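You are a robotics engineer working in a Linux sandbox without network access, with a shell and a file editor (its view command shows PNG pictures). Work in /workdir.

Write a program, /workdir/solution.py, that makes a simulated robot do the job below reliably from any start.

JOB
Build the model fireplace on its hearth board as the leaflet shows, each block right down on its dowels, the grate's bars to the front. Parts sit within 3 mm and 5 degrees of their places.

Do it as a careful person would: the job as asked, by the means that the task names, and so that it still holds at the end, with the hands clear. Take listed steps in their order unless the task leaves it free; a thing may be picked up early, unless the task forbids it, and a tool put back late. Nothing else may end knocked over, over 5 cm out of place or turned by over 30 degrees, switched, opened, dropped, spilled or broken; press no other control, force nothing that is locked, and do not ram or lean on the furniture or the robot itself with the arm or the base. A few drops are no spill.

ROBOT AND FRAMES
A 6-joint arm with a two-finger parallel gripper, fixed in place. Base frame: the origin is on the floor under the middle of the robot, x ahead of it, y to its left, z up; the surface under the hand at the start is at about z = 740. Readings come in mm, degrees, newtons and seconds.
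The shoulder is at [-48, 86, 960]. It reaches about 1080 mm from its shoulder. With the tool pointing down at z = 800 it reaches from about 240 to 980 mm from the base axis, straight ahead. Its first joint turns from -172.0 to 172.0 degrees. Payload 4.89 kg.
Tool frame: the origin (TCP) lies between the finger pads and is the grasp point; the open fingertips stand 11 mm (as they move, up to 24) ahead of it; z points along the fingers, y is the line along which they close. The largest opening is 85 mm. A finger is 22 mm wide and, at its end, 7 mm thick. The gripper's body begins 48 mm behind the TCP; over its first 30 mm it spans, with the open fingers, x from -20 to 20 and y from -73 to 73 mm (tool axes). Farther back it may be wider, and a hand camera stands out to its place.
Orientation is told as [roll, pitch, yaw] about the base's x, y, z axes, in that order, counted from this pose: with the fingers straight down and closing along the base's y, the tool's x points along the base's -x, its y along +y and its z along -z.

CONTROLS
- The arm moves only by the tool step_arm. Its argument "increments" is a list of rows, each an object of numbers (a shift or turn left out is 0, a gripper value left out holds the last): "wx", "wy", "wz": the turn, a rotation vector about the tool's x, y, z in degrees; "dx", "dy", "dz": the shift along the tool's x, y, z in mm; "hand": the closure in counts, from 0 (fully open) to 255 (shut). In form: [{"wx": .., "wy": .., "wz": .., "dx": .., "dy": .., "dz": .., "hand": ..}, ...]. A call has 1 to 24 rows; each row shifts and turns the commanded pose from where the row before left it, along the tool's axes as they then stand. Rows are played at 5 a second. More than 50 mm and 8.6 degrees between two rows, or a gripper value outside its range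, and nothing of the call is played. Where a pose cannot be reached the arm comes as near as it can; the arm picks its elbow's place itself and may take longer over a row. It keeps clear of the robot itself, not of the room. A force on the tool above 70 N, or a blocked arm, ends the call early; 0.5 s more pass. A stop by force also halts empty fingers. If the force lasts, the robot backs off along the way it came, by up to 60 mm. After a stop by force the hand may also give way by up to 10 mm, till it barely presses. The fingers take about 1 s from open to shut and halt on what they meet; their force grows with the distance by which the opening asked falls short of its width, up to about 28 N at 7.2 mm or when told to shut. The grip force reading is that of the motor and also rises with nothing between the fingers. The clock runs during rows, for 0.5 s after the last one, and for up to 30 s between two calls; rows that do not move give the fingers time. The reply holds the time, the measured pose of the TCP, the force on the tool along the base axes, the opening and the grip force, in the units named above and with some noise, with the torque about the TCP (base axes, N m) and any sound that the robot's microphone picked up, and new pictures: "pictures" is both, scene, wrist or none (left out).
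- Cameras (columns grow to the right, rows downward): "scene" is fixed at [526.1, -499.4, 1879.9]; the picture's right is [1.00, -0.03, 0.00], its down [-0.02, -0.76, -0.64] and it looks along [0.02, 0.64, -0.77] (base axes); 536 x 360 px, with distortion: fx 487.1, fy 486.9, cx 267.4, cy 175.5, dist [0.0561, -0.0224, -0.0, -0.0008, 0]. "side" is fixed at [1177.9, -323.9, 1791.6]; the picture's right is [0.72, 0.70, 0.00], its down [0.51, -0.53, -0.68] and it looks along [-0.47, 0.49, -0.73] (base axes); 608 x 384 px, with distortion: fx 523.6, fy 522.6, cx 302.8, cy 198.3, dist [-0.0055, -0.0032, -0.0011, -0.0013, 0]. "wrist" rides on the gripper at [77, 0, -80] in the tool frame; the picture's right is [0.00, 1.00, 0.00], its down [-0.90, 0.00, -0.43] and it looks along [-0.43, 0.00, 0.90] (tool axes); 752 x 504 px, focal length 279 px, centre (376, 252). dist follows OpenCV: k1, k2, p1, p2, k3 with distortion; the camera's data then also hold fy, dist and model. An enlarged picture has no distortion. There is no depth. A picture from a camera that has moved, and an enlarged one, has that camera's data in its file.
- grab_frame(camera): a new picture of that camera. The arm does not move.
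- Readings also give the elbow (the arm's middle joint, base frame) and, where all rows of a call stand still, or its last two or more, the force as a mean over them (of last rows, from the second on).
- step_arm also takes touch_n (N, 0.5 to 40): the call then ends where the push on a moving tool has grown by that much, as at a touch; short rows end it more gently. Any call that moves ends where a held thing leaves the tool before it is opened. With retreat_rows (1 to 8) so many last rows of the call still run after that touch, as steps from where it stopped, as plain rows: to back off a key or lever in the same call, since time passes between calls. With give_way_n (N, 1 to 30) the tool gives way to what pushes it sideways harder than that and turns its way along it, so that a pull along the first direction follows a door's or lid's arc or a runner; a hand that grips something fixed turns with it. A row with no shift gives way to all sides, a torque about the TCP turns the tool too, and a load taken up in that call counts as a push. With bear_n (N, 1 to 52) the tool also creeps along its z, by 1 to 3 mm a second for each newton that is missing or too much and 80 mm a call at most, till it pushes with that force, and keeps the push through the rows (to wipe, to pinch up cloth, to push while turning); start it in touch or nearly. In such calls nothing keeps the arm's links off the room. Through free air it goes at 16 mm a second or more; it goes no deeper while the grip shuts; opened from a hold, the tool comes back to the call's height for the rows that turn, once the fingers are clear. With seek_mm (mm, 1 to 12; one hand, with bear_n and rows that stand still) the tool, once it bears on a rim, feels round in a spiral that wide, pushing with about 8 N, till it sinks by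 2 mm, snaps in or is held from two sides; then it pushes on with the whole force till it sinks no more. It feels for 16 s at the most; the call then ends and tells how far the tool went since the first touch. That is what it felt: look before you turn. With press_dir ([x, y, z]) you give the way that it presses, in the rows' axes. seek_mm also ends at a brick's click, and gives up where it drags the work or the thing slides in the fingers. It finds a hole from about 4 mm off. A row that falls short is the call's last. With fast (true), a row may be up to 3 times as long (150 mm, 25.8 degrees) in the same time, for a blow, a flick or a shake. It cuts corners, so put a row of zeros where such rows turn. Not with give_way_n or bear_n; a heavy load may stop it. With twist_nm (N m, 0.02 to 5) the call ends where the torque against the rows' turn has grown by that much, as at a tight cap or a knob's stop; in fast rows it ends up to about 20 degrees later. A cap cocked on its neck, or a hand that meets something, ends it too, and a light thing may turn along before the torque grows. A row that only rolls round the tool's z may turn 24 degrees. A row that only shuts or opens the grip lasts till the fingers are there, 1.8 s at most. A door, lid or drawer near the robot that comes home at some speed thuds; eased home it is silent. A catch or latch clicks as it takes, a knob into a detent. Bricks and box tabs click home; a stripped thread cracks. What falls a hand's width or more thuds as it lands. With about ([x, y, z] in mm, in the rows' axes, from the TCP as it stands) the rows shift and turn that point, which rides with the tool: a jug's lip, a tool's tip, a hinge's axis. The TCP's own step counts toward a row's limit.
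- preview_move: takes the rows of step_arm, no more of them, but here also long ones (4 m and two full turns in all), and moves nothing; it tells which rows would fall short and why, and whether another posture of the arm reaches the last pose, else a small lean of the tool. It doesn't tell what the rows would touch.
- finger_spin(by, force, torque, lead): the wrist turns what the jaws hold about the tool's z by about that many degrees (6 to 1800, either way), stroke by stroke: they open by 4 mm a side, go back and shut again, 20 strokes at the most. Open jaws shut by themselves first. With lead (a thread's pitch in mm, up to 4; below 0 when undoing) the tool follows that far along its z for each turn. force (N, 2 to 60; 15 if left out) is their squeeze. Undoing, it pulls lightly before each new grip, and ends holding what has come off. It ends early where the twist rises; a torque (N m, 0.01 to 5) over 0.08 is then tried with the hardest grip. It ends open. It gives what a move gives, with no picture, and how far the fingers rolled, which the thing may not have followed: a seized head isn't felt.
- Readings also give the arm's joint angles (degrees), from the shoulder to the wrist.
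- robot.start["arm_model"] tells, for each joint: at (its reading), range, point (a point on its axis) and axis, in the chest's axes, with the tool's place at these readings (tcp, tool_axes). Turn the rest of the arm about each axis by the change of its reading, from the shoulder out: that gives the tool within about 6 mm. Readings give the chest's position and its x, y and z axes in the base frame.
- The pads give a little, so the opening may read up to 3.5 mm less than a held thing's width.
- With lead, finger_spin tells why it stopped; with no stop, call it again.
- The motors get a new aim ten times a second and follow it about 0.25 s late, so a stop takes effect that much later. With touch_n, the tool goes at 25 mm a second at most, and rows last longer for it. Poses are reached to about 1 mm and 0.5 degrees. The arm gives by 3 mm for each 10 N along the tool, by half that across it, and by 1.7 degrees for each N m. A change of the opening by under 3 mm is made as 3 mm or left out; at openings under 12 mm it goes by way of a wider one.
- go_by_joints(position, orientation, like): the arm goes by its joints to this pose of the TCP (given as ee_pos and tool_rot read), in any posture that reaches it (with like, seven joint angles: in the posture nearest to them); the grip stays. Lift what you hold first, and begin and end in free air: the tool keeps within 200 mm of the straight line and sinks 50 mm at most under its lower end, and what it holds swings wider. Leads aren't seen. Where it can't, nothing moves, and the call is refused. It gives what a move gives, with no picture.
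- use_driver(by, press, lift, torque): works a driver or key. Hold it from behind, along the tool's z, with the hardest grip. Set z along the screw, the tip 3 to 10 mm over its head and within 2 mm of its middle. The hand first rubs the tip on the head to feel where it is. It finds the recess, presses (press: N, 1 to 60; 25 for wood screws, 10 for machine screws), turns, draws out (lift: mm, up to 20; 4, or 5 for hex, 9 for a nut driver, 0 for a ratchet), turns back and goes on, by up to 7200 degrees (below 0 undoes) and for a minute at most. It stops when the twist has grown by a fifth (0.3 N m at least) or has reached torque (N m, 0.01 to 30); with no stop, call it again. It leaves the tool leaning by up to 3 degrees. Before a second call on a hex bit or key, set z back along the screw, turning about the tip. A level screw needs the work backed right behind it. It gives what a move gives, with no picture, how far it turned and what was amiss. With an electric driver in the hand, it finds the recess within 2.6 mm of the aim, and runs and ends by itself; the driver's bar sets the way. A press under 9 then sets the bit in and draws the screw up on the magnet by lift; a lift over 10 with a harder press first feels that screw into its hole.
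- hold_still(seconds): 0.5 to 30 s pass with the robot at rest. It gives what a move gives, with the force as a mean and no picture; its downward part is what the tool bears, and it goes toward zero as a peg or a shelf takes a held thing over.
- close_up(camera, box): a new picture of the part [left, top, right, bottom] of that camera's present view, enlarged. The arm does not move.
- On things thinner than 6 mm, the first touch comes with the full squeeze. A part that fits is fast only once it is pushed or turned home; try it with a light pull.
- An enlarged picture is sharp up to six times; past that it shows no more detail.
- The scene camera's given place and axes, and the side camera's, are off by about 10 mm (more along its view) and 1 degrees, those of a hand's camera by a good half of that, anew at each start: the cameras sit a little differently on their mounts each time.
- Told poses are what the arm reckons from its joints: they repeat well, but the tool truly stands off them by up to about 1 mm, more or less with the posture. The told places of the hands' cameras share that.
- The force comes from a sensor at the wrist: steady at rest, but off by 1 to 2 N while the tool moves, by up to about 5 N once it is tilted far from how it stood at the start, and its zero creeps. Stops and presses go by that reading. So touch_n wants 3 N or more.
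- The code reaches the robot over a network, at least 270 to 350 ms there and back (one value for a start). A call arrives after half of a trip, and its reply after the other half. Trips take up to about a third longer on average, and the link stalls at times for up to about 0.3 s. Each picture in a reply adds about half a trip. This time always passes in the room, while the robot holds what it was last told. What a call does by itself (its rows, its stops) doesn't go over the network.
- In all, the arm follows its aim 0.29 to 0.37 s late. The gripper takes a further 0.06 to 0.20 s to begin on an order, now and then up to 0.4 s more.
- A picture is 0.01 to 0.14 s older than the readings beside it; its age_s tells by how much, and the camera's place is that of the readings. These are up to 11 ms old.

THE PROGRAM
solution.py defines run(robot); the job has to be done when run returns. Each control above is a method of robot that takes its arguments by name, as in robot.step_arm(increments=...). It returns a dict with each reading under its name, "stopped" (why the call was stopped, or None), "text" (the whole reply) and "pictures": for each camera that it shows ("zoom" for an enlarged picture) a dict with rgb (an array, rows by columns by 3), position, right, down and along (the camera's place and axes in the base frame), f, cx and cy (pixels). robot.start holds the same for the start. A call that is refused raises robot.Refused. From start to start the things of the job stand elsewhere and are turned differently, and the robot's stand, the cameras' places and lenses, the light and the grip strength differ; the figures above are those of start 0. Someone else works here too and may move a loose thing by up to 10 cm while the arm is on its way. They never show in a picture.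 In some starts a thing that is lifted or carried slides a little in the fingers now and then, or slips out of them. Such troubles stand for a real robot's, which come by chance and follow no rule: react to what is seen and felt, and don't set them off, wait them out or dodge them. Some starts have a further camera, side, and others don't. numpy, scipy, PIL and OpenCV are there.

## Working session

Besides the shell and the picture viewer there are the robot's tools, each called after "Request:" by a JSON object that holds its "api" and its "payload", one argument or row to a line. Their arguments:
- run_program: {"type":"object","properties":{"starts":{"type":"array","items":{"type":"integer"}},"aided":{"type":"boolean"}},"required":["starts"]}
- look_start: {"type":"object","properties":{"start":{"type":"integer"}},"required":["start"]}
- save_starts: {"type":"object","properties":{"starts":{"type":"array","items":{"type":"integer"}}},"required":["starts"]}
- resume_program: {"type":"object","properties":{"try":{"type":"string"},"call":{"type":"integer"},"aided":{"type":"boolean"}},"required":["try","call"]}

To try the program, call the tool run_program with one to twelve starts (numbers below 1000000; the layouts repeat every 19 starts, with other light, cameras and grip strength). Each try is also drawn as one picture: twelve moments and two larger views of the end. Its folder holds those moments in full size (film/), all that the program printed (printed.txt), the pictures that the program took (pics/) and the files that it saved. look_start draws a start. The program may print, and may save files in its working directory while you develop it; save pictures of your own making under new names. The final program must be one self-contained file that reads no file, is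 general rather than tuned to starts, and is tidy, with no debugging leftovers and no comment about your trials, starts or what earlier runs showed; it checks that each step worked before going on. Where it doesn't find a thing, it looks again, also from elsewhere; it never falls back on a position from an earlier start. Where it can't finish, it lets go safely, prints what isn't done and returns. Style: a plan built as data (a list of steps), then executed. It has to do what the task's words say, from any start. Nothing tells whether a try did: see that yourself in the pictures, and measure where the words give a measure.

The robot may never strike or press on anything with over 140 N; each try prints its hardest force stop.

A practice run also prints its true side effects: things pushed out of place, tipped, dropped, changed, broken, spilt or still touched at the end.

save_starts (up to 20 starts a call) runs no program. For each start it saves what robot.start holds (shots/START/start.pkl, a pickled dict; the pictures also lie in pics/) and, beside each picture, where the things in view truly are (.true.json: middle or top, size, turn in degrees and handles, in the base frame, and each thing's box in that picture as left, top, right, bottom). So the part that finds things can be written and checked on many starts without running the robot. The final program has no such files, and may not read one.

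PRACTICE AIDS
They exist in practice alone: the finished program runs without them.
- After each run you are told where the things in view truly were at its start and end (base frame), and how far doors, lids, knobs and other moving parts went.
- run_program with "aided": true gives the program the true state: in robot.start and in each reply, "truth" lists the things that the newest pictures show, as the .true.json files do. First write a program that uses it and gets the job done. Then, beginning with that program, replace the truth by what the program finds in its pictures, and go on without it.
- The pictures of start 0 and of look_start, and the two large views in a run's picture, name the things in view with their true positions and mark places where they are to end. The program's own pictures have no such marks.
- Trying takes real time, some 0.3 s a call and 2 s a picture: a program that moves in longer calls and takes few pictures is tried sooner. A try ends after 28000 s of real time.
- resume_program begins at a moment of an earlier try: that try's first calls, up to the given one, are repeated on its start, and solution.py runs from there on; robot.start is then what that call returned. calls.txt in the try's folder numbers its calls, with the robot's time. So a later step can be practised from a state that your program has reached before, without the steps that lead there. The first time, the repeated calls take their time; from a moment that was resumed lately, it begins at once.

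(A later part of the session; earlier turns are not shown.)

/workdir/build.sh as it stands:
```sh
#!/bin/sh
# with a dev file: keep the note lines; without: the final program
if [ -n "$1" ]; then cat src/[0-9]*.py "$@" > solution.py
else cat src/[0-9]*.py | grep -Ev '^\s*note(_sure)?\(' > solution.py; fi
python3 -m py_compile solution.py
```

```bash
cd /workdir && cat src/00_head.py src/10_geom.py src/20_parts.py
```

```text
"""Build the model fireplace on its hearth board, in the order of the leaflet.

Lengths are in mm and angles in degrees; a pose is a 4 x 4 matrix. Everything is found
with the wrist camera, whose mount is first calibrated on the hearth board.
"""
import contextlib
import copy
import functools
import itertools
from collections import Counter
from dataclasses import dataclass, field

import cv2
import numpy as np
from scipy import fft
from scipy.spatial import ConvexHull
from scipy.spatial.transform import Rotation


class Trouble(Exception):
    """A step did not go as it should."""


# ---------------------------------------------------------------- geometry

def pose(x=0.0, y=0.0, z=0.0, rx=0.0, ry=0.0, rz=0.0):
    """A shift and a rotation vector as a pose."""
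    t = np.eye(4)
    t[:3, :3] = cv2.Rodrigues(np.radians([float(rx), float(ry), float(rz)]))[0]
    t[:3, 3] = x, y, z
    return t


def numbers(t):
    """The shift and the rotation vector of a pose."""
    return np.r_[t[:3, 3], Rotation.from_matrix(t[:3, :3]).as_rotvec(degrees=True)]


def inverse(t):
    back = np.eye(4)
    back[:3, :3] = t[:3, :3].T
    back[:3, 3] = -t[:3, :3].T @ t[:3, 3]
    return back


def apply(t, points):
    return np.asarray(points, float) @ t[:3, :3].T + t[:3, 3]


def moved(t, shift):
    """The pose shifted along the base axes."""
    t = t.copy()
    t[:3, 3] += shift
    return t


def raised(t, height):
    return moved(t, [0.0, 0.0, height])


def heading(vector):
    return float(np.degrees(np.arctan2(vector[1], vector[0])))


def wrapped(angle):
    return (angle + 180.0) % 360.0 - 180.0


def unit(vector):
    return vector / np.maximum(np.linalg.norm(vector, axis=-1, keepdims=True), 1e-9)


def apart(a, b):
    """The distance and the angle between two poses."""
    d = numbers(inverse(a) @ b)
    return float(np.linalg.norm(d[:3])), float(np.linalg.norm(d[3:]))


def facing_down(normal):
    """The least turn that makes a direction point straight down."""
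    axis = np.cross(normal, [0, 0, -1]) + [1e-9, 0, 0]
    return pose(0, 0, 0, *(axis / np.linalg.norm(axis) * np.degrees(np.arccos(np.clip(-normal[2], -1, 1)))))


def box(x0, x1, y0, y1, z0, z1):
    return np.array([[x0, y0, z0], [x1, y1, z1]], float)


def block(length, width, height):
    return box(-length / 2, length / 2, -width / 2, width / 2, 0, height)


def corners(b):
    return np.array(list(itertools.product(*b.T)))


class Boxes:
    """A set of oriented boxes: the pose of each one's middle, and its half sizes."""

    def __init__(self, poses, halves):
        self.poses = np.reshape(poses, (-1, 4, 4))
        self.halves = np.reshape(halves, (-1, 3))

    @classmethod
    def of(cls, limits, frame=np.eye(4)):
        return cls(frame @ pose(*limits.mean(0)), (limits[1] - limits[0]) / 2)

    @classmethod
    def joined(cls, sets):
        return cls(np.vstack([s.poses for s in sets]), np.vstack([s.halves for s in sets]))

    def at(self, poses):
        """The set at a pose, or once at each of several."""
        poses = np.reshape(poses, (-1, 1, 4, 4))
        return Boxes(poses @ self.poses, np.tile(self.halves, (len(poses), 1)))

    def grown(self, margin):
        return Boxes(self.poses, self.halves + margin)

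    def _along_axes(self, other, i, j):
        """For pairs of boxes: the axes that may part them, and their offset and extent along each."""
        a, b = self.poses[i, :3, :3], other.poses[j, :3, :3]
        own, theirs = a.transpose(0, 2, 1), b.transpose(0, 2, 1)
        crossed = np.cross(own[:, :, None], theirs[:, None]).reshape(-1, 9, 3)
        axes = unit(np.hstack([own, theirs, crossed]) + 1e-7)
        offset = axes @ (self.poses[i, :3, 3:] - other.poses[j, :3, 3:])
        extent = np.abs(axes @ a) @ self.halves[i, :, None] + np.abs(axes @ b) @ other.halves[j, :, None]
        return axes, offset[..., 0], extent[..., 0]

    def _bounds(self):
        return self.poses[:, :3, 3], (np.abs(self.poses[:, :3, :3]) @ self.halves[..., None])[..., 0]

    def _near(self, other, far):
        (own, own_size), (theirs, their_size) = self._bounds(), other._bounds()
        return np.nonzero((np.abs(own[:, None] - theirs) < own_size[:, None] + their_size + far).all(-1))

    def gap(self, other, far=30.0):
        """The least room between the two sets; negative where they overlap."""
        _, offset, extent = self._along_axes(other, *self._near(other, far))
        return float((np.abs(offset) - extent).max(1).min(initial=far))

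    def lifts(self, other):
        """How far each box has to rise to be over the other set; -inf where it passes beside it."""
        i, j = self._near(other, [0, 0, np.inf])
        axes, offset, extent = self._along_axes(other, i, j)
        ends = np.stack([-extent - offset, extent - offset]) / axes[..., 2]
        enter, leave = ends.min(0).max(1), ends.max(0).min(1)
        lifts = np.full(len(self.poses), -np.inf)
        np.maximum.at(lifts, i[enter < leave], leave[enter < leave])
        return lifts


DOWN = np.diag([-1.0, 1.0, -1.0, 1.0])


def tool_poses(values):
    """Poses from rows of x, y, z, yaw, pitch and roll."""
    poses = np.tile(np.eye(4), (len(values), 1, 1))
    poses[:, :3, :3] = Rotation.from_euler("xyz", values[:, :2:-1] * [1, -1, 1], degrees=True).as_matrix()
    poses[:, :3, 3] = values[:, :3]
    return poses @ DOWN


def tool_pose(position, yaw, pitch=0.0, roll=0.0):
    """Fingers down and the camera facing along yaw; pitch swings the fingers that way."""
    return tool_poses(np.array([[*position, yaw, pitch, roll]], float))[0]


def tool_angles(t):
    """The yaw, pitch and roll that tool_pose takes."""
    roll, pitch, yaw = Rotation.from_matrix((t @ DOWN)[:3, :3]).as_euler("xyz", degrees=True)
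    return np.array([yaw, -pitch, roll])


# ---------------------------------------------------------------- the kit

DOWEL = 7.0
SLAB_TOP = 37.0

# Each finish as yellowness, redness and brightness, counted from the table's wood.
FINISH = {
    "wood": (0.0, 0.0, 0.0), "board": (0.15, 0.13, -0.15),
    "stone": (-0.32, 0.0, -0.15), "slate": (-0.37, 0.0, -0.65), "soot": (-0.32, 0.0, -0.95),
    "iron": (-0.28, 0.0, -1.5), "clay": (0.1, 0.42, -0.7), "bark": (-0.12, 0.12, -1.0),
    "log": (0.02, 0.06, -0.2), "paper": (-0.29, 0.0, 0.15), "tape": (-0.2, -0.03, 0.2),
    "hole": (-0.25, 0.1, -1.3), "hand": (-0.28, 0.0, -1.5),
}


class Solid:
    """A convex piece of one finish."""

    def __init__(self, finish, points, frame=np.eye(4)):
        self.finish, self.own, self.frame = finish, points, frame
        self.points = apply(frame, points)
        self.planes = np.unique(ConvexHull(self.points).equations.round(5), axis=0)
        self.boxes = Boxes.of(np.array([np.min(points, 0), np.max(points, 0)]), frame)

    def hit(self, origin, rays):
        """How far along each ray the piece is met; inf for a miss."""
        gap = -(self.planes[:, :3] @ origin + self.planes[:, 3])
        slope = rays @ self.planes[:, :3].T
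        with np.errstate(divide="ignore", invalid="ignore"):
            along = gap / slope
        enter = np.where(slope < 0, along, 0).max(1)
        leave = np.where(slope >= 0, along, np.inf).min(1)
        return np.where(enter < leave, enter, np.inf)


def cuboid(finish, *limits):
    return Solid(finish, corners(box(*limits)))


def prism(finish, profile, half_width):
    return Solid(finish, [(x, y, z) for x, z in profile for y in (-half_width, half_width)])


def turned(finish, profile, x=0.0, y=0.0, z=0.0, sides=12):
    angles = (np.arange(sides) + 0.5) * 2 * np.pi / sides
    return Solid(finish, [(x + r * np.cos(a), y + r * np.sin(a), z + h)
                          for r, h in profile for a in angles])


def dowels(places, z):
    return [turned("wood", [(2.55, 0), (2.55, 4.8), (1.4, DOWEL)], x, y, z) for x, y in places]


def holes(places, z=0.0, radius=2.9):
    return [turned("hole", [(radius, -0.02), (radius, 0.02)], x, y, z) for x, y in places]


@dataclass(eq=False)
class Kind:
    """A part, in its own frame: the origin is under its middle, and its front faces -y.

    turns leave it alike, margin is the doubt about its shape, and berth the room left in passing it.
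    """

    name: str
    size: tuple
    solids: list
    turns: tuple = (0, 180)
    margin: float = 0.0
    berth: float = 15.0

    def __post_init__(self):
        self.body, self.round = block(*self.size), len(self.turns) > 2
        self.points = np.vstack([s.points for s in self.solids])
        self.boxes = Boxes.joined([s.boxes for s in self.solids if s.boxes.halves.min() > 0.1])

    def rests(self):
        """The poses in which the part can lie on a table, with its middle over the origin; upright first."""
        bulk = np.vstack([s.points for s in self.solids if s.finish != "hole"])
        block_itself = np.vstack([s.points for s in self.solids if s.finish not in ("hole", "wood")])
        planes, middle = ConvexHull(bulk).equations, self.body.mean(0)
        found = []
        for plane in sorted(planes, key=lambda p: (round(p[2], 2), -np.abs(p[:2]).max())):
            height = -plane[:3] @ middle - plane[3]
            steady = (planes[:, :3] @ (middle + height * plane[:3]) + planes[:, 3]).max() < 0.05
            on_dowels = (block_itself @ plane[:3] + plane[3]).max() < -1
            alike = [-rest[2, :3] @ apply(pose(rz=turn), plane[:3]) for rest in found for turn in self.turns]
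            if steady and not on_dowels and max(alike, default=0) < 0.95:
                found.append(pose(z=height) @ facing_down(plane[:3]) @ pose(*-middle))
        return found

    def flips(self):
        """The turns about its middle after which the part fills much the same space."""
        middle = pose(*self.body.mean(0))
        return [middle @ pose(0, 0, 0, *turn.as_rotvec(degrees=True)) @ inverse(middle)
                for turn in Rotation.create_group("O")
                if np.abs(np.abs(turn.apply(self.size)) - self.size).max() < 10]

    def all_rests(self):
        """Its rests, with those that only look the same."""
        return self.rests[:1] + [rest @ pose(rz=turn) for rest in self.rests[1:] for turn in self.turns]


def lying(kind, at):
    """The ways to lie on the table, turned like a pose and the nearest to it first, the middle over the origin."""
    rests = sorted(kind.all_rests, key=lambda rest: -rest[2, :3] @ at[2, :3])
    turns = [at[:3, :3] @ rest[:3, :3].T for rest in rests]
    return [pose(rz=heading([t[0, 0] + t[1, 1], t[1, 0] - t[0, 1]])) @ rest for t, rest in zip(turns, rests)]


def masonry(name, length, width, height, sockets, pegs):
    """A brick block; its facing stands a little proud of its body."""
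    x, y = length / 2 + 0.3, width / 2 + 0.2
    return Kind(name, (length, width, height),
                [cuboid("stone", -x, x, -y, y, 0, height)] + holes(sockets) + dowels(pegs, height))


def pair(x=0.0, y=0.0):
    return [(-x, -y), (x, y)]


SLAB = cuboid("stone", -104.7, 104.7, -28.0, 49.5, 20, SLAB_TOP)
HEARTH = Kind("hearth board", (270, 135, 20), [
    cuboid("board", -135, 135, -67.5, 67.5, 0, 20), SLAB,
    cuboid("soot", -16, 16, 5.7, 33.7, SLAB_TOP - 0.1, SLAB_TOP + 0.05),
] + dowels([(s * x, y) for s in (-1, 1) for x, y in
            [(76.2, 6.7), (76.2, 38.7), (40.0, 42.2), (22.5, 15.7)]], SLAB_TOP), turns=(0,))
GRATE = Kind("fire grate", (26, 20, 13), [
    cuboid("iron", -12.7, 12.7, -10, 8, 0, 12.6), cuboid("iron", -13, 13, 7.8, 10, 0, 20.7),
], turns=(0,))
RACK = Kind("log rack", (30, 24, 21), [
    cuboid("iron", -15, -13.9, -12, 12, 0, 22.3), cuboid("iron", 13.9, 15, -12, 12, 0, 22.3),
    cuboid("iron", -13.9, 13.9, -12, 12, 0, 1.2), cuboid("bark", -13.9, 13.9, -11.8, 11.8, 1.2, 17.5),
    prism("bark", [(2.3, 21.1), (4.7, 17.5), (2.3, 17.5)], 12.1),
    prism("bark", [(8.6, 21.4), (13.5, 19.7), (13.5, 17.5), (8.6, 17.5)], 12.1),
    prism("log", [(-13.2, 2), (-4.6, 2), (-4.6, 17.5), (-7, 20.7), (-12.8, 19.6)], 12.3),
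    prism("log", [(-3.8, 2), (4.2, 2), (4.2, 17.5), (2.2, 21), (-2.5, 20.4), (-3.8, 17)], 12.3),
    prism("log", [(5.4, 2), (13.2, 2), (13.2, 19.4), (8.5, 21.3), (5.2, 18.5)], 12.3),
], turns=(0,))
BREAST = Kind("chimney breast", (56, 39, 77.5), [
    cuboid("stone", -28.3, 28.3, -19.6, 19.6, 26.5, 77.5),
    cuboid("stone", -28.3, -16.7, -19.6, 19.6, 0, 26.5), cuboid("stone", 16.7, 28.3, -19.6, 19.6, 0, 26.5),
    cuboid("stone", -26.3, -16.7, -30, -19.6, 0, 36.5), cuboid("stone", 16.7, 26.3, -30, -19.6, 0, 36.5),
    cuboid("stone", -16.7, 16.7, -30, -19.6, 25, 36.5), cuboid("clay", -28, 28, -32.8, -19.6, 36.5, 41),
    cuboid("iron", -16.7, -16.6, -29.6, 19.4, 0.1, 26.5), cuboid("iron", 16.6, 16.7, -29.6, 19.4, 0.1, 26.5),
    cuboid("iron", -16.6, 16.6, -19.6, 19.4, 26.4, 26.5), cuboid("iron", -16.6, 16.6, -29.6, -19.5, 24.9, 25),
] + holes(pair(22.5)), turns=(0,))
PIER = masonry("brick pier", 20, 53, 77.5, pair(y=16), [(0, 0)])
PANEL = masonry("wall panel", 131, 14, 77.5, pair(40), [])
LINTEL = masonry("lintel", 172.3, 53.3, 15.1, pair(76.2), pair(14))
WIDE = masonry("wide chimney block", 56, 48, 55.7, pair(14), pair(14))
SLIM = masonry("slim chimney block", 46, 32, 56.3, pair(14), pair(14))
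COPING = Kind("chimney coping", (56, 42, 12),
              [cuboid("slate", -28, 28, -21, 21, 0, 12)] + holes(pair(14)) + dowels([(0, 0)], 12))
POT = Kind("chimney pot", (17, 17, 23), [
    turned("clay", [(8.5, 0), (8.5, 3), (7.4, 8), (7.0, 20)], sides=24),
    turned("clay", [(8.45, 20), (8.45, 23)], sides=24),
] + holes([(0, 0)]) + holes([(0, 0)], 23, 5.0), turns=tuple(range(0, 360, 30)))
LEAFLET = Kind("leaflet", (420, 136, 290), [
    Solid("paper", corners(box(-210, 210, 0, 3, 0, 303)), pose(y=-68, rx=-18)),
    Solid("paper", corners(box(-210, 210, -3, 0, 0, 291)), pose(y=68, rx=8)),
    cuboid("paper", -210, 210, -67, 67, 0, 2),
], turns=(0,), margin=6.0)
TAPE = Kind("tape roll", (112, 112, 25), [
    Solid(finish, [apply(pose(rz=a), [r, 0, z]) for r in radii for a in (-23, -8, 8, 23) for z in heights],
          pose(rz=turn))
    for finish, radii, heights in [("wood", (40, 56), (0, 24.8)), ("tape", (42, 56), (24.9, 25))]
    for turn in range(0, 360, 45)
], turns=tuple(range(0, 360, 45)), margin=2.0)


def furniture(length, depth):
    """The table, with the walls behind it and beyond its ends; the origin is on its top."""
    x, y = length / 2, depth / 2
    return (Kind("table", (length, depth, 0), [cuboid("wood", -x, x, -y, y, -25, 0)]),
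            Kind("walls", (0, 0, 0), [
                cuboid("stone", -x - 100, x + 100, y + 19, y + 100, 0, 900),
                cuboid("stone", -x - 100, -x - 12, -y - 400, y + 100, 0, 900),
                cuboid("stone", x + 60, x + 100, -y, y + 100, 0, 900),
            ], margin=2.0, berth=1.0))


@dataclass(eq=False)
class Thing:
    """A part where it stands; lead tells how much better it has been seen to fit so than turned round."""

    kind: Kind
    pose: np.ndarray
    lead: float = 0.0

    @property
    def middle(self):
        return apply(self.pose, self.kind.body.mean(0))

    @property
    def points(self):
        return apply(self.pose, self.kind.points)

    @property
    def boxes(self):
        return self.kind.boxes.at(self.pose)

    @property
    def upright(self):
        return self.pose[2, 2] > 0.99


@dataclass
class Gate:
    """An edge that a part has to pass: its height over the part's place, the offsets to try, the pushes.

    The part is past it at a depth under it, and may have turned in the fingers by skew at the most.
    What already stands may hide the part there.
    """

    level: float
    offsets: list
    forces: tuple
    depth: float = 2.5
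    skew: float = 5.0
    hidden: bool = False


ON_DOWELS = Gate(DOWEL, [(0, 0)] + [apply(pose(rz=turn + 30 * ring), [0, radius, 0])[:2]
                                    for ring, radius in enumerate((1.3, 2.25, 2.6))
                                    for turn in (0, 180, 60, 240, 120, 300)], (12, 25))
BETWEEN_PIERS = Gate(77.5, [(k / 4, 1.6) for k in sorted(range(-8, 9), key=lambda k: abs(k) + 4 * (k % 2))],
                     (), depth=4.5, skew=1.0)
AGAINST_BREAST = Gate(DOWEL, [(0, 0.2), (0, 1.2), (0, -0.8), (0, 2.2)], (12, 20), skew=1.0, hidden=True)


@dataclass(eq=False)
class Step:
    """One part of the leaflet: its place on the hearth, the way down, and where it is pressed home."""

    name: str
    kind: Kind
    place: tuple
    gates: tuple = ()
    press: tuple = ()


PLAN = [
    Step("grate", GRATE, (0, 19.7, SLAB_TOP)),
    Step("left log rack", RACK, (-47.2, 15.7, SLAB_TOP)),
    Step("right log rack", RACK, (47.2, 15.7, SLAB_TOP)),
    Step("chimney breast", BREAST, (0, 15.7, SLAB_TOP), (ON_DOWELS,), ((-16, 0), (16, 0))),
    Step("left pier", PIER, (-76.2, 22.7, SLAB_TOP), (ON_DOWELS,), ((0, -16), (0, 16))),
    Step("right pier", PIER, (76.2, 22.7, SLAB_TOP), (ON_DOWELS,), ((0, -16), (0, 16))),
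    Step("wall panel", PANEL, (0, 42.2, SLAB_TOP), (BETWEEN_PIERS, AGAINST_BREAST), ((-44, 0), (44, 0))),
    Step("lintel", LINTEL, (0, 22.7, SLAB_TOP + 77.5), (ON_DOWELS,), ((-72, 0), (72, 0))),
    Step("wide chimney block", WIDE, (0, 22.7, SLAB_TOP + 92.6), (ON_DOWELS,), ((0, 0),)),
    Step("slim chimney block", SLIM, (0, 22.7, SLAB_TOP + 148.3), (ON_DOWELS,), ((0, 0),)),
    Step("coping", COPING, (0, 22.7, SLAB_TOP + 204.6), (ON_DOWELS,), ((-14, 0), (14, 0))),
    Step("chimney pot", POT, (0, 22.7, SLAB_TOP + 216.6), (ON_DOWELS,), ((0, 0),)),
]


def hearth_with(steps):
    """The hearth board with the parts of some steps on it."""
    solids = [Solid(s.finish, s.own, pose(*step.place) @ s.frame) for step in steps for s in step.kind.solids]
    return Kind(HEARTH.name, HEARTH.size, HEARTH.solids + solids)
```

```bash
cd /workdir && ./build.sh && cp solution.py tmp/final_043.py && rm -rf tmp/src_043 && cp -r src tmp/src_043 && wc -l solution.py && awk 'length>120{print FILENAME": "FNR}' solution.py; grep -nE 'note|truth|open\(|pickle|debug|trial|TODO|print\(' solution.py
```

```text
2349 solution.py
2086:        self.load.imprint = Imprint(view, self.in_hand())
2347:        print(f"Not done: {', '.join(step.name for step in builder.left)}. Last setback: {setback}.")
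2349:        print("The fireplace is built.")
```

Request:
{"api": "run_program", "payload": {
  "starts": [1012,1013,1014,1015,1016,1017,1018,1019,1020,1021,1022,1023]
}}

```text
start 1012: the program ran to its end; ended at 1082 s after 475 calls; force stops 0; side effects: none; picture: runs/043_start1012/film.png
truly, at the start (base frame, mm): hearth board middle [580.0, 247.0, 762.0], turned -54.0 degrees; log rack middle [297.0, 565.0, 751.0], turned 7.0 degrees; brick pier middle [454.0, 167.0, 782.0], turned 144.0 degrees; log rack middle [542.0, 89.0, 751.0], turned -121.0 degrees; brick pier middle [666.0, 60.0, 782.0], turned 3.0 degrees; fire grate middle [357.0, 304.0, 750.0], turned -54.0 degrees; chimney breast middle [860.0, -68.0, 779.0], turned 66.0 degrees; brick wall panel middle [426.0, 577.0, 779.0], turned -30.0 degrees; brick lintel middle [926.0, 137.0, 751.0], turned -34.0 degrees; wide chimney block middle [380.0, 478.0, 771.0], turned 135.0 degrees; slim chimney block middle [727.0, -31.0, 772.0], turned -1.0 degrees; chimney coping middle [274.0, 460.0, 749.0], turned -153.0 degrees; chimney pot middle [787.0, -113.0, 751.0], turned 70.0 degrees; leaflet middle [682.0, 404.0, 885.0], turned -44.0 degrees
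truly, at the end (base frame, mm): hearth board middle [580.0, 247.0, 762.0], turned -54.0 degrees; log rack middle [564.0, 294.0, 788.0], turned -54.0 degrees; brick pier middle [553.0, 322.0, 819.0], turned 127.0 degrees; log rack middle [619.0, 219.0, 788.0], turned -54.0 degrees; brick pier middle [644.0, 199.0, 819.0], turned -53.0 degrees; fire grate middle [596.0, 258.0, 787.0], turned -54.0 degrees; chimney breast middle [587.0, 252.0, 816.0], turned -54.0 degrees; brick wall panel middle [614.0, 272.0, 816.0], turned -54.0 degrees; brick lintel middle [598.0, 260.0, 866.0], turned -53.0 degrees; wide chimney block middle [598.0, 260.0, 901.0], turned 126.0 degrees; slim chimney block middle [599.0, 260.0, 957.0], turned -54.0 degrees; chimney coping middle [599.0, 260.0, 991.0], turned 126.0 degrees; chimney pot middle [599.0, 261.0, 1005.0], turned 82.0 degrees; leaflet middle [682.0, 404.0, 885.0], turned -44.0 degrees
truly, parts that move: door lever turns from 0 (shut) to 40 (open) degrees: -0 at the start, -0 to -0 on the way, -0 at the end
The fireplace is built.

start 1013: the program ran to its end; ended at 894 s after 406 calls; force stops 0; side effects: none; picture: runs/043_start1013/film.png
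truly, at the start (base frame, mm): hearth board middle [520.0, 302.0, 762.0], turned -43.0 degrees; log rack middle [401.0, 512.0, 751.0], turned 67.0 degrees; brick pier middle [286.0, 326.0, 782.0], turned -105.0 degrees; log rack middle [390.0, 244.0, 751.0], turned 150.0 degrees; brick pier middle [472.0, 144.0, 782.0], turned -39.0 degrees; fire grate middle [347.0, 381.0, 750.0], turned -84.0 degrees; chimney breast middle [661.0, 132.0, 779.0], turned -47.0 degrees; brick wall panel middle [430.0, 640.0, 779.0], turned -73.0 degrees; brick lintel middle [743.0, -102.0, 751.0], turned -86.0 degrees; wide chimney block middle [305.0, 462.0, 771.0], turned 67.0 degrees; slim chimney block middle [836.0, 7.0, 772.0], turned -139.0 degrees; chimney coping middle [178.0, 455.0, 749.0], turned 6.0 degrees; chimney pot middle [533.0, 47.0, 751.0], turned 59.0 degrees; door lever middle [-200.0, 538.0, 1021.0], turned to -0.0 degrees (shut 0.0, open 40.0)
truly, at the end (base frame, mm): hearth board middle [520.0, 302.0, 762.0], turned -43.0 degrees; log rack middle [496.0, 346.0, 788.0], turned -43.0 degrees; brick pier middle [591.0, 266.0, 819.0], turned -43.0 degrees; log rack middle [565.0, 281.0, 788.0], turned -43.0 degrees; brick pier middle [480.0, 371.0, 819.0], turned -43.0 degrees; fire grate middle [533.0, 316.0, 787.0], turned -43.0 degrees; chimney breast middle [526.0, 308.0, 816.0], turned -43.0 degrees; brick wall panel middle [549.0, 333.0, 816.0], turned -43.0 degrees; brick lintel middle [535.0, 319.0, 866.0], turned -44.0 degrees; wide chimney block middle [536.0, 319.0, 901.0], turned 137.0 degrees; slim chimney block middle [536.0, 319.0, 957.0], turned 136.0 degrees; chimney coping middle [536.0, 319.0, 991.0], turned -44.0 degrees; chimney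 pot middle [536.0, 318.0, 1005.0], turned 59.0 degrees; leaflet middle [707.0, 375.0, 885.0], turned -43.0 degrees
truly, parts that move: door lever turns from 0 (shut) to 40 (open) degrees: -0 at the start, -0 to -0 on the way, -0 at the end
The fireplace is built.

start 1014: the program ran to its end; ended at 1219 s after 496 calls; force stops 0; side effects: none; picture: runs/043_start1014/film.png
truly, at the start (base frame, mm): hearth board middle [755.0, 382.0, 762.0], turned -48.0 degrees; log rack middle [734.0, 221.0, 751.0], turned -107.0 degrees; brick pier middle [477.0, 680.0, 782.0], turned 144.0 degrees; log rack middle [639.0, 224.0, 751.0], turned -153.0 degrees; brick pier middle [882.0, 142.0, 782.0], turned -169.0 degrees; fire grate middle [419.0, 492.0, 750.0], turned -77.0 degrees; chimney breast middle [769.0, 150.0, 779.0], turned 47.0 degrees; brick wall panel middle [631.0, 689.0, 779.0], turned -18.0 degrees; brick lintel middle [1063.0, 196.0, 751.0], turned 41.0 degrees; wide chimney block middle [533.0, 566.0, 771.0], turned -96.0 degrees; slim chimney block middle [943.0, 48.0, 772.0], turned 37.0 degrees; chimney coping middle [376.0, 697.0, 749.0], turned -103.0 degrees; chimney pot middle [1082.0, 5.0, 751.0], turned 140.0 degrees; door lever middle [47.0, 573.0, 1021.0], turned to -0.0 degrees (shut 0.0, open 40.0); door middle [-157.0, 369.0, 999.0], turned to 0.0 degrees (shut 0.0, open 100.0)
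truly, at the end (base frame, mm): hearth board middle [755.0, 382.0, 762.0], turned -48.0 degrees; log rack middle [799.0, 357.0, 788.0], turned -48.0 degrees; brick pier middle [722.0, 453.0, 819.0], turned 132.0 degrees; log rack middle [736.0, 427.0, 788.0], turned -48.0 degrees; brick pier middle [823.0, 340.0, 819.0], turned 132.0 degrees; fire grate middle [770.0, 395.0, 787.0], turned -49.0 degrees; chimney breast middle [762.0, 387.0, 816.0], turned -48.0 degrees; brick wall panel middle [787.0, 410.0, 816.0], turned -48.0 degrees; brick lintel middle [772.0, 397.0, 866.0], turned -49.0 degrees; wide chimney block middle [772.0, 397.0, 901.0], turned -48.0 degrees; slim chimney block middle [773.0, 397.0, 957.0], turned -48.0 degrees; chimney coping middle [773.0, 396.0, 991.0], turned -48.0 degrees; chimney pot middle [772.0, 396.0, 1005.0], turned 167.0 degrees; leaflet middle [880.0, 496.0, 885.0], turned -46.0 degrees
truly, parts that move: door lever turns from 0 (shut) to 40 (open) degrees: -0 at the start, -0 to -0 on the way, -0 at the end; door turns from 0 (shut) to 100 (open) degrees: 0 at the start, 0 to 0 on the way, 0 at the end
The fireplace is built.

start 1015: the program ran to its end; ended at 7531 s after 2095 calls; force stops 0; side effects: none; picture: runs/043_start1015/film.png
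truly, at the start (base frame, mm): hearth board middle [648.0, 234.0, 762.0], turned -63.0 degrees; log rack middle [300.0, 530.0, 751.0], turned 123.0 degrees; brick pier middle [482.0, 187.0, 782.0], turned 59.0 degrees; log rack middle [964.0, -79.0, 751.0], turned 102.0 degrees; brick pier middle [758.0, -82.0, 782.0], turned -24.0 degrees; fire grate middle [374.0, 464.0, 750.0], turned -94.0 degrees; chimney breast middle [819.0, 85.0, 779.0], turned 47.0 degrees; brick wall panel middle [510.0, 540.0, 779.0], turned -63.0 degrees; brick lintel middle [953.0, 110.0, 751.0], turned -29.0 degrees; wide chimney block middle [491.0, 402.0, 771.0], turned -133.0 degrees; slim chimney block middle [846.0, 0.0, 772.0], turned 37.0 degrees; chimney coping middle [286.0, 418.0, 749.0], turned -88.0 degrees; chimney pot middle [889.0, -57.0, 751.0], turned -94.0 degrees; leaflet middle [770.0, 388.0, 885.0], turned -45.0 degrees
truly, at the end (base frame, mm): hearth board middle [643.0, 245.0, 762.0], turned -63.0 degrees; log rack middle [679.0, 211.0, 788.0], turned -64.0 degrees; brick pier middle [697.0, 187.0, 819.0], turned 116.0 degrees; log rack middle [636.0, 294.0, 788.0], turned -63.0 degrees; brick pier middle [629.0, 323.0, 819.0], turned -63.0 degrees; fire grate middle [661.0, 253.0, 787.0], turned -63.0 degrees; chimney breast middle [650.0, 249.0, 816.0], turned -63.0 degrees; brick wall panel middle [680.0, 264.0, 816.0], turned -63.0 degrees; brick lintel middle [720.0, 63.0, 807.0], turned 117.0 degrees; wide chimney block middle [718.0, 64.0, 768.0], turned 118.0 degrees; slim chimney block middle [746.0, 11.0, 773.0], turned 131.0 degrees; chimney coping middle [286.0, 418.0, 749.0], turned -88.0 degrees; chimney pot middle [889.0, -57.0, 751.0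], turned -94.0 degrees; leaflet middle [770.0, 388.0, 885.0], turned -45.0 degrees
truly, parts that move: door lever turns from 0 (shut) to 40 (open) degrees: -0 at the start, -0 to -0 on the way, -0 at the end
Not done: slim chimney block, coping, chimney pot. Last setback: a slim chimney block is not in sight.

start 1016: the program ran to its end; ended at 1097 s after 474 calls; force stops 0; side effects: none; picture: runs/043_start1016/film.png
truly, at the start (base frame, mm): hearth board middle [547.0, 394.0, 762.0], turned -46.0 degrees; log rack middle [375.0, 522.0, 751.0], turned -45.0 degrees; brick pier middle [480.0, 682.0, 782.0], turned -116.0 degrees; log rack middle [712.0, 150.0, 751.0], turned -164.0 degrees; brick pier middle [858.0, 268.0, 782.0], turned -158.0 degrees; fire grate middle [289.0, 425.0, 750.0], turned 60.0 degrees; chimney breast middle [524.0, 229.0, 779.0], turned -144.0 degrees; brick wall panel middle [510.0, 744.0, 779.0], turned -48.0 degrees; brick lintel middle [810.0, 191.0, 751.0], turned -32.0 degrees; wide chimney block middle [357.0, 598.0, 771.0], turned -26.0 degrees; slim chimney block middle [649.0, 220.0, 772.0], turned -163.0 degrees; chimney coping middle [351.0, 389.0, 749.0], turned -96.0 degrees; chimney pot middle [794.0, 47.0, 751.0], turned -21.0 degrees; leaflet middle [687.0, 503.0, 885.0], turned -43.0 degrees
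truly, at the end (base frame, mm): hearth board middle [548.0, 394.0, 762.0], turned -46.0 degrees; log rack middle [526.0, 439.0, 788.0], turned -46.0 degrees; brick pier middle [617.0, 354.0, 819.0], turned -47.0 degrees; log rack middle [590.0, 371.0, 788.0], turned -46.0 degrees; brick pier middle [511.0, 464.0, 819.0], turned 134.0 degrees; fire grate middle [563.0, 407.0, 787.0], turned -46.0 degrees; chimney breast middle [554.0, 400.0, 816.0], turned -46.0 degrees; brick wall panel middle [578.0, 423.0, 816.0], turned -46.0 degrees; brick lintel middle [564.0, 409.0, 866.0], turned -46.0 degrees; wide chimney block middle [564.0, 409.0, 901.0], turned -46.0 degrees; slim chimney block middle [564.0, 409.0, 957.0], turned 133.0 degrees; chimney coping middle [564.0, 408.0, 991.0], turned -47.0 degrees; chimney pot middle [565.0, 408.0, 1005.0], turned -36.0 degrees; leaflet middle [687.0, 503.0, 885.0], turned -43.0 degrees
truly, parts that move: door lever turns from 0 (shut) to 40 (open) degrees: -0 at the start, -0 to -0 on the way, -0 at the end
The fireplace is built.

start 1017: the program ran to its end; ended at 915 s after 438 calls; force stops 0; side effects: none; picture: runs/043_start1017/film.png
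truly, at the start (base frame, mm): hearth board middle [552.0, 299.0, 762.0], turned -47.0 degrees; log rack middle [169.0, 469.0, 751.0], turned -57.0 degrees; brick pier middle [452.0, 223.0, 782.0], turned 167.0 degrees; log rack middle [866.0, 126.0, 751.0], turned 113.0 degrees; brick pier middle [848.0, -27.0, 782.0], turned 64.0 degrees; fire grate middle [435.0, 438.0, 750.0], turned 35.0 degrees; chimney breast middle [776.0, 191.0, 779.0], turned 56.0 degrees; brick wall panel middle [392.0, 602.0, 779.0], turned -35.0 degrees; brick lintel middle [903.0, 233.0, 751.0], turned -48.0 degrees; wide chimney block middle [380.0, 395.0, 771.0], turned -51.0 degrees; slim chimney block middle [778.0, 84.0, 772.0], turned -158.0 degrees; chimney coping middle [304.0, 565.0, 749.0], turned 160.0 degrees; chimney pot middle [624.0, 21.0, 751.0], turned -162.0 degrees; leaflet middle [686.0, 473.0, 885.0], turned -45.0 degrees
truly, at the end (base frame, mm): hearth board middle [552.0, 300.0, 762.0], turned -47.0 degrees; log rack middle [531.0, 346.0, 788.0], turned -47.0 degrees; brick pier middle [517.0, 371.0, 819.0], turned 133.0 degrees; log rack middle [595.0, 277.0, 788.0], turned -47.0 degrees; brick pier middle [621.0, 260.0, 819.0], turned 133.0 degrees; fire grate middle [567.0, 314.0, 787.0], turned -47.0 degrees; chimney breast middle [558.0, 305.0, 816.0], turned -47.0 degrees; brick wall panel middle [583.0, 328.0, 816.0], turned -47.0 degrees; brick lintel middle [568.0, 315.0, 866.0], turned -47.0 degrees; wide chimney block middle [569.0, 316.0, 901.0], turned -46.0 degrees; slim chimney block middle [569.0, 316.0, 957.0], turned 133.0 degrees; chimney coping middle [569.0, 316.0, 991.0], turned 133.0 degrees; chimney pot middle [569.0, 316.0, 1005.0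], turned -163.0 degrees; leaflet middle [686.0, 473.0, 885.0], turned -45.0 degrees
truly, parts that move: door lever turns from 0 (shut) to 40 (open) degrees: -0 at the start, -0 to -0 on the way, -0 at the end
The fireplace is built.

start 1018: the program ran to its end; ended at 1444 s after 627 calls; force stops 0; side effects: none; picture: runs/043_start1018/film.png
truly, at the start (base frame, mm): hearth board middle [620.0, 259.0, 762.0], turned 141.0 degrees; log rack middle [480.0, 214.0, 751.0], turned 161.0 degrees; brick pier middle [438.0, 559.0, 782.0], turned 142.0 degrees; log rack middle [665.0, 53.0, 751.0], turned -22.0 degrees; brick pier middle [834.0, -95.0, 782.0], turned 18.0 degrees; fire grate middle [439.0, 278.0, 750.0], turned 42.0 degrees; chimney breast middle [519.0, 137.0, 779.0], turned 113.0 degrees; brick wall panel middle [521.0, 477.0, 779.0], turned -40.0 degrees; brick lintel middle [1013.0, 80.0, 751.0], turned -137.0 degrees; wide chimney block middle [445.0, 452.0, 771.0], turned -39.0 degrees; slim chimney block middle [886.0, 57.0, 772.0], turned 87.0 degrees; chimney coping middle [535.0, 567.0, 749.0], turned -105.0 degrees; chimney pot middle [833.0, 167.0, 751.0], turned 166.0 degrees; leaflet middle [802.0, 351.0, 885.0], turned -43.0 degrees
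truly, at the end (base frame, mm): hearth board middle [620.0, 259.0, 762.0], turned 141.0 degrees; log rack middle [648.0, 217.0, 788.0], turned 141.0 degrees; brick pier middle [547.0, 289.0, 819.0], turned 141.0 degrees; log rack middle [575.0, 276.0, 788.0], turned 141.0 degrees; brick pier middle [666.0, 193.0, 819.0], turned -39.0 degrees; fire grate middle [608.0, 243.0, 787.0], turned 141.0 degrees; chimney breast middle [615.0, 252.0, 816.0], turned 141.0 degrees; brick wall panel middle [594.0, 226.0, 816.0], turned -39.0 degrees; brick lintel middle [607.0, 242.0, 866.0], turned 141.0 degrees; wide chimney block middle [607.0, 242.0, 901.0], turned -39.0 degrees; slim chimney block middle [607.0, 242.0, 957.0], turned 141.0 degrees; chimney coping middle [607.0, 242.0, 991.0], turned -39.0 degrees; chimney pot middle [606.0, 242.0, 1005.0], turned 168.0 degrees; leaflet middle [802.0, 351.0, 885.0], turned -43.0 degrees
truly, parts that move: door lever turns from 0 (shut) to 40 (open) degrees: -0 at the start, -0 to -0 on the way, -0 at the end
The fireplace is built.

start 1019: the program ran to its end; ended at 868 s after 408 calls; force stops 0; side effects: none; picture: runs/043_start1019/film.png
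truly, at the start (base frame, mm): hearth board middle [593.0, 303.0, 762.0], turned 148.0 degrees; log rack middle [275.0, 597.0, 751.0], turned 110.0 degrees; brick pier middle [381.0, 383.0, 782.0], turned -142.0 degrees; log rack middle [750.0, 190.0, 751.0], turned -133.0 degrees; brick pier middle [778.0, 124.0, 782.0], turned -142.0 degrees; fire grate middle [380.0, 305.0, 750.0], turned -137.0 degrees; chimney breast middle [857.0, 160.0, 779.0], turned 22.0 degrees; brick wall panel middle [442.0, 570.0, 779.0], turned -39.0 degrees; brick lintel middle [949.0, 99.0, 751.0], turned -126.0 degrees; wide chimney block middle [363.0, 493.0, 771.0], turned -10.0 degrees; slim chimney block middle [715.0, 102.0, 772.0], turned -68.0 degrees; chimney coping middle [272.0, 467.0, 749.0], turned -63.0 degrees; chimney pot middle [486.0, 156.0, 751.0], turned -144.0 degrees; leaflet middle [734.0, 423.0, 885.0], turned -45.0 degrees
truly, at the end (base frame, mm): hearth board middle [593.0, 303.0, 762.0], turned 148.0 degrees; log rack middle [624.0, 265.0, 788.0], turned 148.0 degrees; brick pier middle [645.0, 244.0, 819.0], turned 148.0 degrees; log rack middle [545.0, 315.0, 788.0], turned 148.0 degrees; brick pier middle [517.0, 325.0, 819.0], turned 148.0 degrees; fire grate middle [583.0, 287.0, 787.0], turned 148.0 degrees; chimney breast middle [588.0, 296.0, 816.0], turned 148.0 degrees; brick wall panel middle [571.0, 268.0, 816.0], turned -32.0 degrees; brick lintel middle [581.0, 284.0, 866.0], turned 148.0 degrees; wide chimney block middle [581.0, 284.0, 901.0], turned -32.0 degrees; slim chimney block middle [581.0, 284.0, 957.0], turned -32.0 degrees; chimney coping middle [581.0, 285.0, 991.0], turned -32.0 degrees; chimney pot middle [581.0, 284.0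, 1005.0], turned -132.0 degrees; leaflet middle [734.0, 423.0, 885.0], turned -45.0 degrees
truly, parts that move: door lever turns from 0 (shut) to 40 (open) degrees: -0 at the start, -0 to -0 on the way, -0 at the end
The fireplace is built.

start 1020: the program ran to its end; ended at 1037 s after 457 calls; force stops 0; side effects: none; picture: runs/043_start1020/film.png
truly, at the start (base frame, mm): hearth board middle [619.0, 415.0, 762.0], turned -55.0 degrees; log rack middle [235.0, 557.0, 751.0], turned -74.0 degrees; brick pier middle [463.0, 321.0, 782.0], turned -25.0 degrees; log rack middle [600.0, 221.0, 751.0], turned -169.0 degrees; brick pier middle [757.0, 63.0, 782.0], turned 159.0 degrees; fire grate middle [419.0, 517.0, 750.0], turned -58.0 degrees; chimney breast middle [810.0, 300.0, 779.0], turned -140.0 degrees; brick wall panel middle [487.0, 656.0, 779.0], turned -42.0 degrees; brick lintel middle [977.0, 250.0, 751.0], turned -148.0 degrees; wide chimney block middle [430.0, 585.0, 771.0], turned 134.0 degrees; slim chimney block middle [921.0, 117.0, 772.0], turned -102.0 degrees; chimney coping middle [314.0, 671.0, 749.0], turned 43.0 degrees; chimney pot middle [739.0, 170.0, 751.0], turned 95.0 degrees; leaflet middle [702.0, 602.0, 885.0], turned -47.0 degrees
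truly, at the end (base frame, mm): hearth board middle [619.0, 415.0, 762.0], turned -55.0 degrees; log rack middle [605.0, 462.0, 788.0], turned -56.0 degrees; brick pier middle [595.0, 491.0, 819.0], turned -55.0 degrees; log rack middle [659.0, 385.0, 788.0], turned -55.0 degrees; brick pier middle [681.0, 366.0, 819.0], turned 125.0 degrees; fire grate middle [636.0, 425.0, 787.0], turned -55.0 degrees; chimney breast middle [627.0, 420.0, 816.0], turned -55.0 degrees; brick wall panel middle [654.0, 439.0, 816.0], turned -55.0 degrees; brick lintel middle [638.0, 428.0, 866.0], turned 125.0 degrees; wide chimney block middle [638.0, 428.0, 901.0], turned 125.0 degrees; slim chimney block middle [638.0, 428.0, 957.0], turned -55.0 degrees; chimney coping middle [638.0, 428.0, 991.0], turned 125.0 degrees; chimney pot middle [638.0, 428.0, 1005.0], turned 86.0 degrees; leaflet middle [702.0, 602.0, 885.0], turned -47.0 degrees
The fireplace is built.

start 1021: the program ran to its end; ended at 2299 s after 744 calls; force stops 0; side effects: none; picture: runs/043_start1021/film.png
truly, at the start (base frame, mm): hearth board middle [668.0, 230.0, 762.0], turned -69.0 degrees; log rack middle [487.0, 430.0, 751.0], turned 127.0 degrees; brick pier middle [382.0, 410.0, 782.0], turned -9.0 degrees; log rack middle [510.0, 170.0, 751.0], turned -163.0 degrees; brick pier middle [856.0, -76.0, 782.0], turned 101.0 degrees; fire grate middle [412.0, 310.0, 750.0], turned -179.0 degrees; chimney breast middle [756.0, 3.0, 779.0], turned -162.0 degrees; brick wall panel middle [541.0, 484.0, 779.0], turned -71.0 degrees; brick lintel middle [1020.0, 121.0, 751.0], turned 56.0 degrees; wide chimney block middle [628.0, 536.0, 771.0], turned 118.0 degrees;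 slim chimney block middle [905.0, -17.0, 772.0], turned 21.0 degrees; chimney coping middle [275.0, 478.0, 749.0], turned 4.0 degrees; chimney pot middle [911.0, -171.0, 751.0], turned -103.0 degrees
truly, at the end (base frame, mm): hearth board middle [668.0, 230.0, 762.0], turned -69.0 degrees; log rack middle [700.0, 192.0, 788.0], turned -69.0 degrees; brick pier middle [716.0, 167.0, 819.0], turned -69.0 degrees; log rack middle [666.0, 280.0, 788.0], turned -69.0 degrees; brick pier middle [662.0, 309.0, 819.0], turned 111.0 degrees; fire grate middle [687.0, 237.0, 787.0], turned -69.0 degrees; chimney breast middle [676.0, 233.0, 816.0], turned -69.0 degrees; brick wall panel middle [707.0, 245.0, 816.0], turned -69.0 degrees; brick lintel middle [690.0, 238.0, 866.0], turned 111.0 degrees; wide chimney block middle [531.0, 702.0, 764.0], turned -141.0 degrees; slim chimney block middle [905.0, -17.0, 772.0], turned 21.0 degrees; chimney coping middle [275.0, 478.0, 749.0], turned 4.0 degrees; chimney pot middle [911.0, -171.0, 751.0], turned -103.0 degrees; leaflet middle [837.0, 351.0, 885.0], turned -43.0 degrees
truly, parts that move: door lever turns from 0 (shut) to 40 (open) degrees: -0 at the start, -0 to -0 on the way, -0 at the end
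Not done: wide chimney block, slim chimney block, coping, chimney pot. Last setback: the wide chimney block can't be reached.

start 1022: the program ran to its end; ended at 1609 s after 667 calls; force stops 0; side effects: none; picture: runs/043_start1022/film.png
truly, at the start (base frame, mm): hearth board middle [713.0, 203.0, 762.0], turned -41.0 degrees; log rack middle [488.0, 265.0, 751.0], turned 33.0 degrees; brick pier middle [235.0, 500.0, 782.0], turned -99.0 degrees; log rack middle [889.0, -135.0, 751.0], turned 154.0 degrees; brick pier middle [812.0, 0.0, 782.0], turned 139.0 degrees; fire grate middle [403.0, 283.0, 750.0], turned -125.0 degrees; chimney breast middle [615.0, 65.0, 779.0], turned -125.0 degrees; brick wall panel middle [557.0, 424.0, 779.0], turned -35.0 degrees; brick lintel middle [983.0, 92.0, 751.0], turned -100.0 degrees; wide chimney block middle [482.0, 381.0, 771.0], turned 46.0 degrees; slim chimney block middle [810.0, -90.0, 772.0], turned -17.0 degrees; chimney coping middle [394.0, 527.0, 749.0], turned 92.0 degrees; chimney pot middle [968.0, -128.0, 751.0], turned 27.0 degrees; glue bottle middle [431.0, 714.0, 827.0], turned -35.0 degrees; door lever middle [-24.0, 432.0, 1021.0], turned to -0.0 degrees (shut 0.0, open 40.0)
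truly, at the end (base frame, mm): hearth board middle [713.0, 203.0, 762.0], turned -41.0 degrees; log rack middle [689.0, 246.0, 788.0], turned -42.0 degrees; brick pier middle [786.0, 169.0, 819.0], turned -41.0 degrees; log rack middle [759.0, 183.0, 788.0], turned -42.0 degrees; brick pier middle [671.0, 270.0, 819.0], turned 139.0 degrees; fire grate middle [726.0, 217.0, 787.0], turned -42.0 degrees; chimney breast middle [719.0, 209.0, 816.0], turned -42.0 degrees; brick wall panel middle [741.0, 234.0, 816.0], turned -42.0 degrees; brick lintel middle [729.0, 219.0, 866.0], turned -41.0 degrees; wide chimney block middle [729.0, 219.0, 901.0], turned 139.0 degrees; slim chimney block middle [729.0, 219.0, 957.0], turned -41.0 degrees; chimney coping middle [729.0, 220.0, 991.0], turned 139.0 degrees; chimney pot middle [729.0, 220.0, 1005.0], turned 10.0 degrees; leaflet middle [798.0, 370.0, 885.0], turned -44.0 degrees
truly, parts that move: door lever turns from 0 (shut) to 40 (open) degrees: -0 at the start, -0 to -0 on the way, -0 at the end
The fireplace is built.

start 1023: the program ran to its end; ended at 1053 s after 472 calls; force stops 0; side effects: none; picture: runs/043_start1023/film.png
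truly, at the start (base frame, mm): hearth board middle [672.0, 294.0, 762.0], turned -53.0 degrees; log rack middle [565.0, 147.0, 751.0], turned -117.0 degrees; brick pier middle [348.0, 432.0, 782.0], turned 162.0 degrees; log rack middle [970.0, -73.0, 751.0], turned 122.0 degrees; brick pier middle [728.0, 35.0, 782.0], turned 164.0 degrees; fire grate middle [373.0, 347.0, 750.0], turned 31.0 degrees; chimney breast middle [632.0, 95.0, 779.0], turned -57.0 degrees; brick wall panel middle [554.0, 512.0, 779.0], turned -37.0 degrees; brick lintel middle [945.0, 163.0, 751.0], turned -103.0 degrees; wide chimney block middle [425.0, 534.0, 771.0], turned -90.0 degrees; slim chimney block middle [865.0, 38.0, 772.0], turned 20.0 degrees; chimney coping middle [454.0, 301.0, 749.0], turned -137.0 degrees; chimney pot middle [815.0, -13.0, 751.0], turned -5.0 degrees
truly, at the end (base frame, mm): hearth board middle [672.0, 294.0, 762.0], turned -53.0 degrees; log rack middle [656.0, 341.0, 788.0], turned -53.0 degrees; brick pier middle [644.0, 368.0, 819.0], turned 126.0 degrees; log rack middle [712.0, 265.0, 788.0], turned -54.0 degrees; brick pier middle [735.0, 246.0, 819.0], turned 126.0 degrees; fire grate middle [688.0, 304.0, 787.0], turned -53.0 degrees; chimney breast middle [679.0, 299.0, 816.0], turned -54.0 degrees; brick wall panel middle [706.0, 319.0, 816.0], turned -53.0 degrees; brick lintel middle [689.0, 307.0, 866.0], turned -53.0 degrees; wide chimney block middle [690.0, 307.0, 901.0], turned -53.0 degrees; slim chimney block middle [690.0, 307.0, 957.0], turned -53.0 degrees; chimney coping middle [690.0, 306.0, 991.0], turned -53.0 degrees; chimney pot middle [690.0, 306.0, 1005.0], turned -1.0 degrees; leaflet middle [788.0, 450.0, 885.0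], turned -44.0 degrees
The fireplace is built.
```

```bash
cd /workdir; ls runs/043_start1015 runs/043_start1015/film; ls runs/043_start1015/pics | wc -l; head -c 1500 runs/043_start1015/calls.txt; grep -n -i -E "left the tool|stopped|thud" runs/043_start1015/calls.txt | cut -c1-220 | head -60
```

```text
runs/043_start1015:
calls.txt
film
film.png
pics
printed.txt
solution.py

runs/043_start1015/film:
00_0s.png
01_126s.png
02_330s.png
03_645s.png
04_1119s.png
05_1784s.png
06_2745s.png
07_3588s.png
08_4424s.png
09_5164s.png
10_6361s.png
11_7531s.png
1636
1 1.3 s step_arm
2 3.8 s step_arm
3 4.2 s close_up
4 6.9 s step_arm
5 7.2 s close_up
6 9.9 s step_arm
7 10.2 s close_up
8 15.3 s step_arm
9 17.7 s step_arm
10 18.1 s close_up
11 20.4 s step_arm
12 20.8 s close_up
13 23.3 s step_arm
14 23.6 s close_up
15 25.9 s step_arm
16 26.2 s close_up
17 31.8 s step_arm
18 32.1 s close_up
19 34.4 s step_arm
20 34.7 s close_up
21 36.6 s step_arm
22 37.0 s close_up
23 39.1 s step_arm
24 39.5 s close_up
25 49.0 s step_arm
26 49.3 s close_up
27 53.0 s step_arm
28 53.4 s close_up
29 57.1 s step_arm
30 57.4 s close_up
31 59.3 s step_arm
32 59.6 s close_up
33 63.0 s step_arm
34 63.3 s close_up
35 67.1 s step_arm
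36 67.4 s close_up
37 84.5 s step_arm
38 84.9 s close_up
39 86.9 s step_arm
40 89.9 s step_arm
41 90.2 s close_up
42 91.7 s step_arm
43 94.2 s step_arm
44 95.8 s step_arm
45 96.1 s close_up
46 97.8 s step_arm
47 104.5 s step_arm
48 104.9 s close_up
49 106.1 s close_up
50 107.6 s step_arm
51 110.1 s step_arm
52 111.3 s step_arm
53 114.9 s step_arm
54 116.3 s step_arm
55 117.9 s step_arm
56 118.2 s close_up
57 120.5 s step_arm
58 126.3 s step_arm
59 127.6 s step_arm
60 127.9 s close_up
61 129.5 s step_arm
62 131.9 s step_arm
63 133.5 s step_arm
64 133.8 s close_up
65 135.6 s step_arm
66 146.7 s step_arm
67 147.0 s close_up
68 148.2 s close_up
69 149.6 s step_arm
70 152.0 s step_arm
71 153.2 s step_arm
72 154.4 s step_arm
73 155.5 s step_arm
74 156.6 s step_arm
75 157.8 s step_arm
76 161.3 s step_arm
77 162.7 s step_arm
78 164.3 s step_arm
7
```

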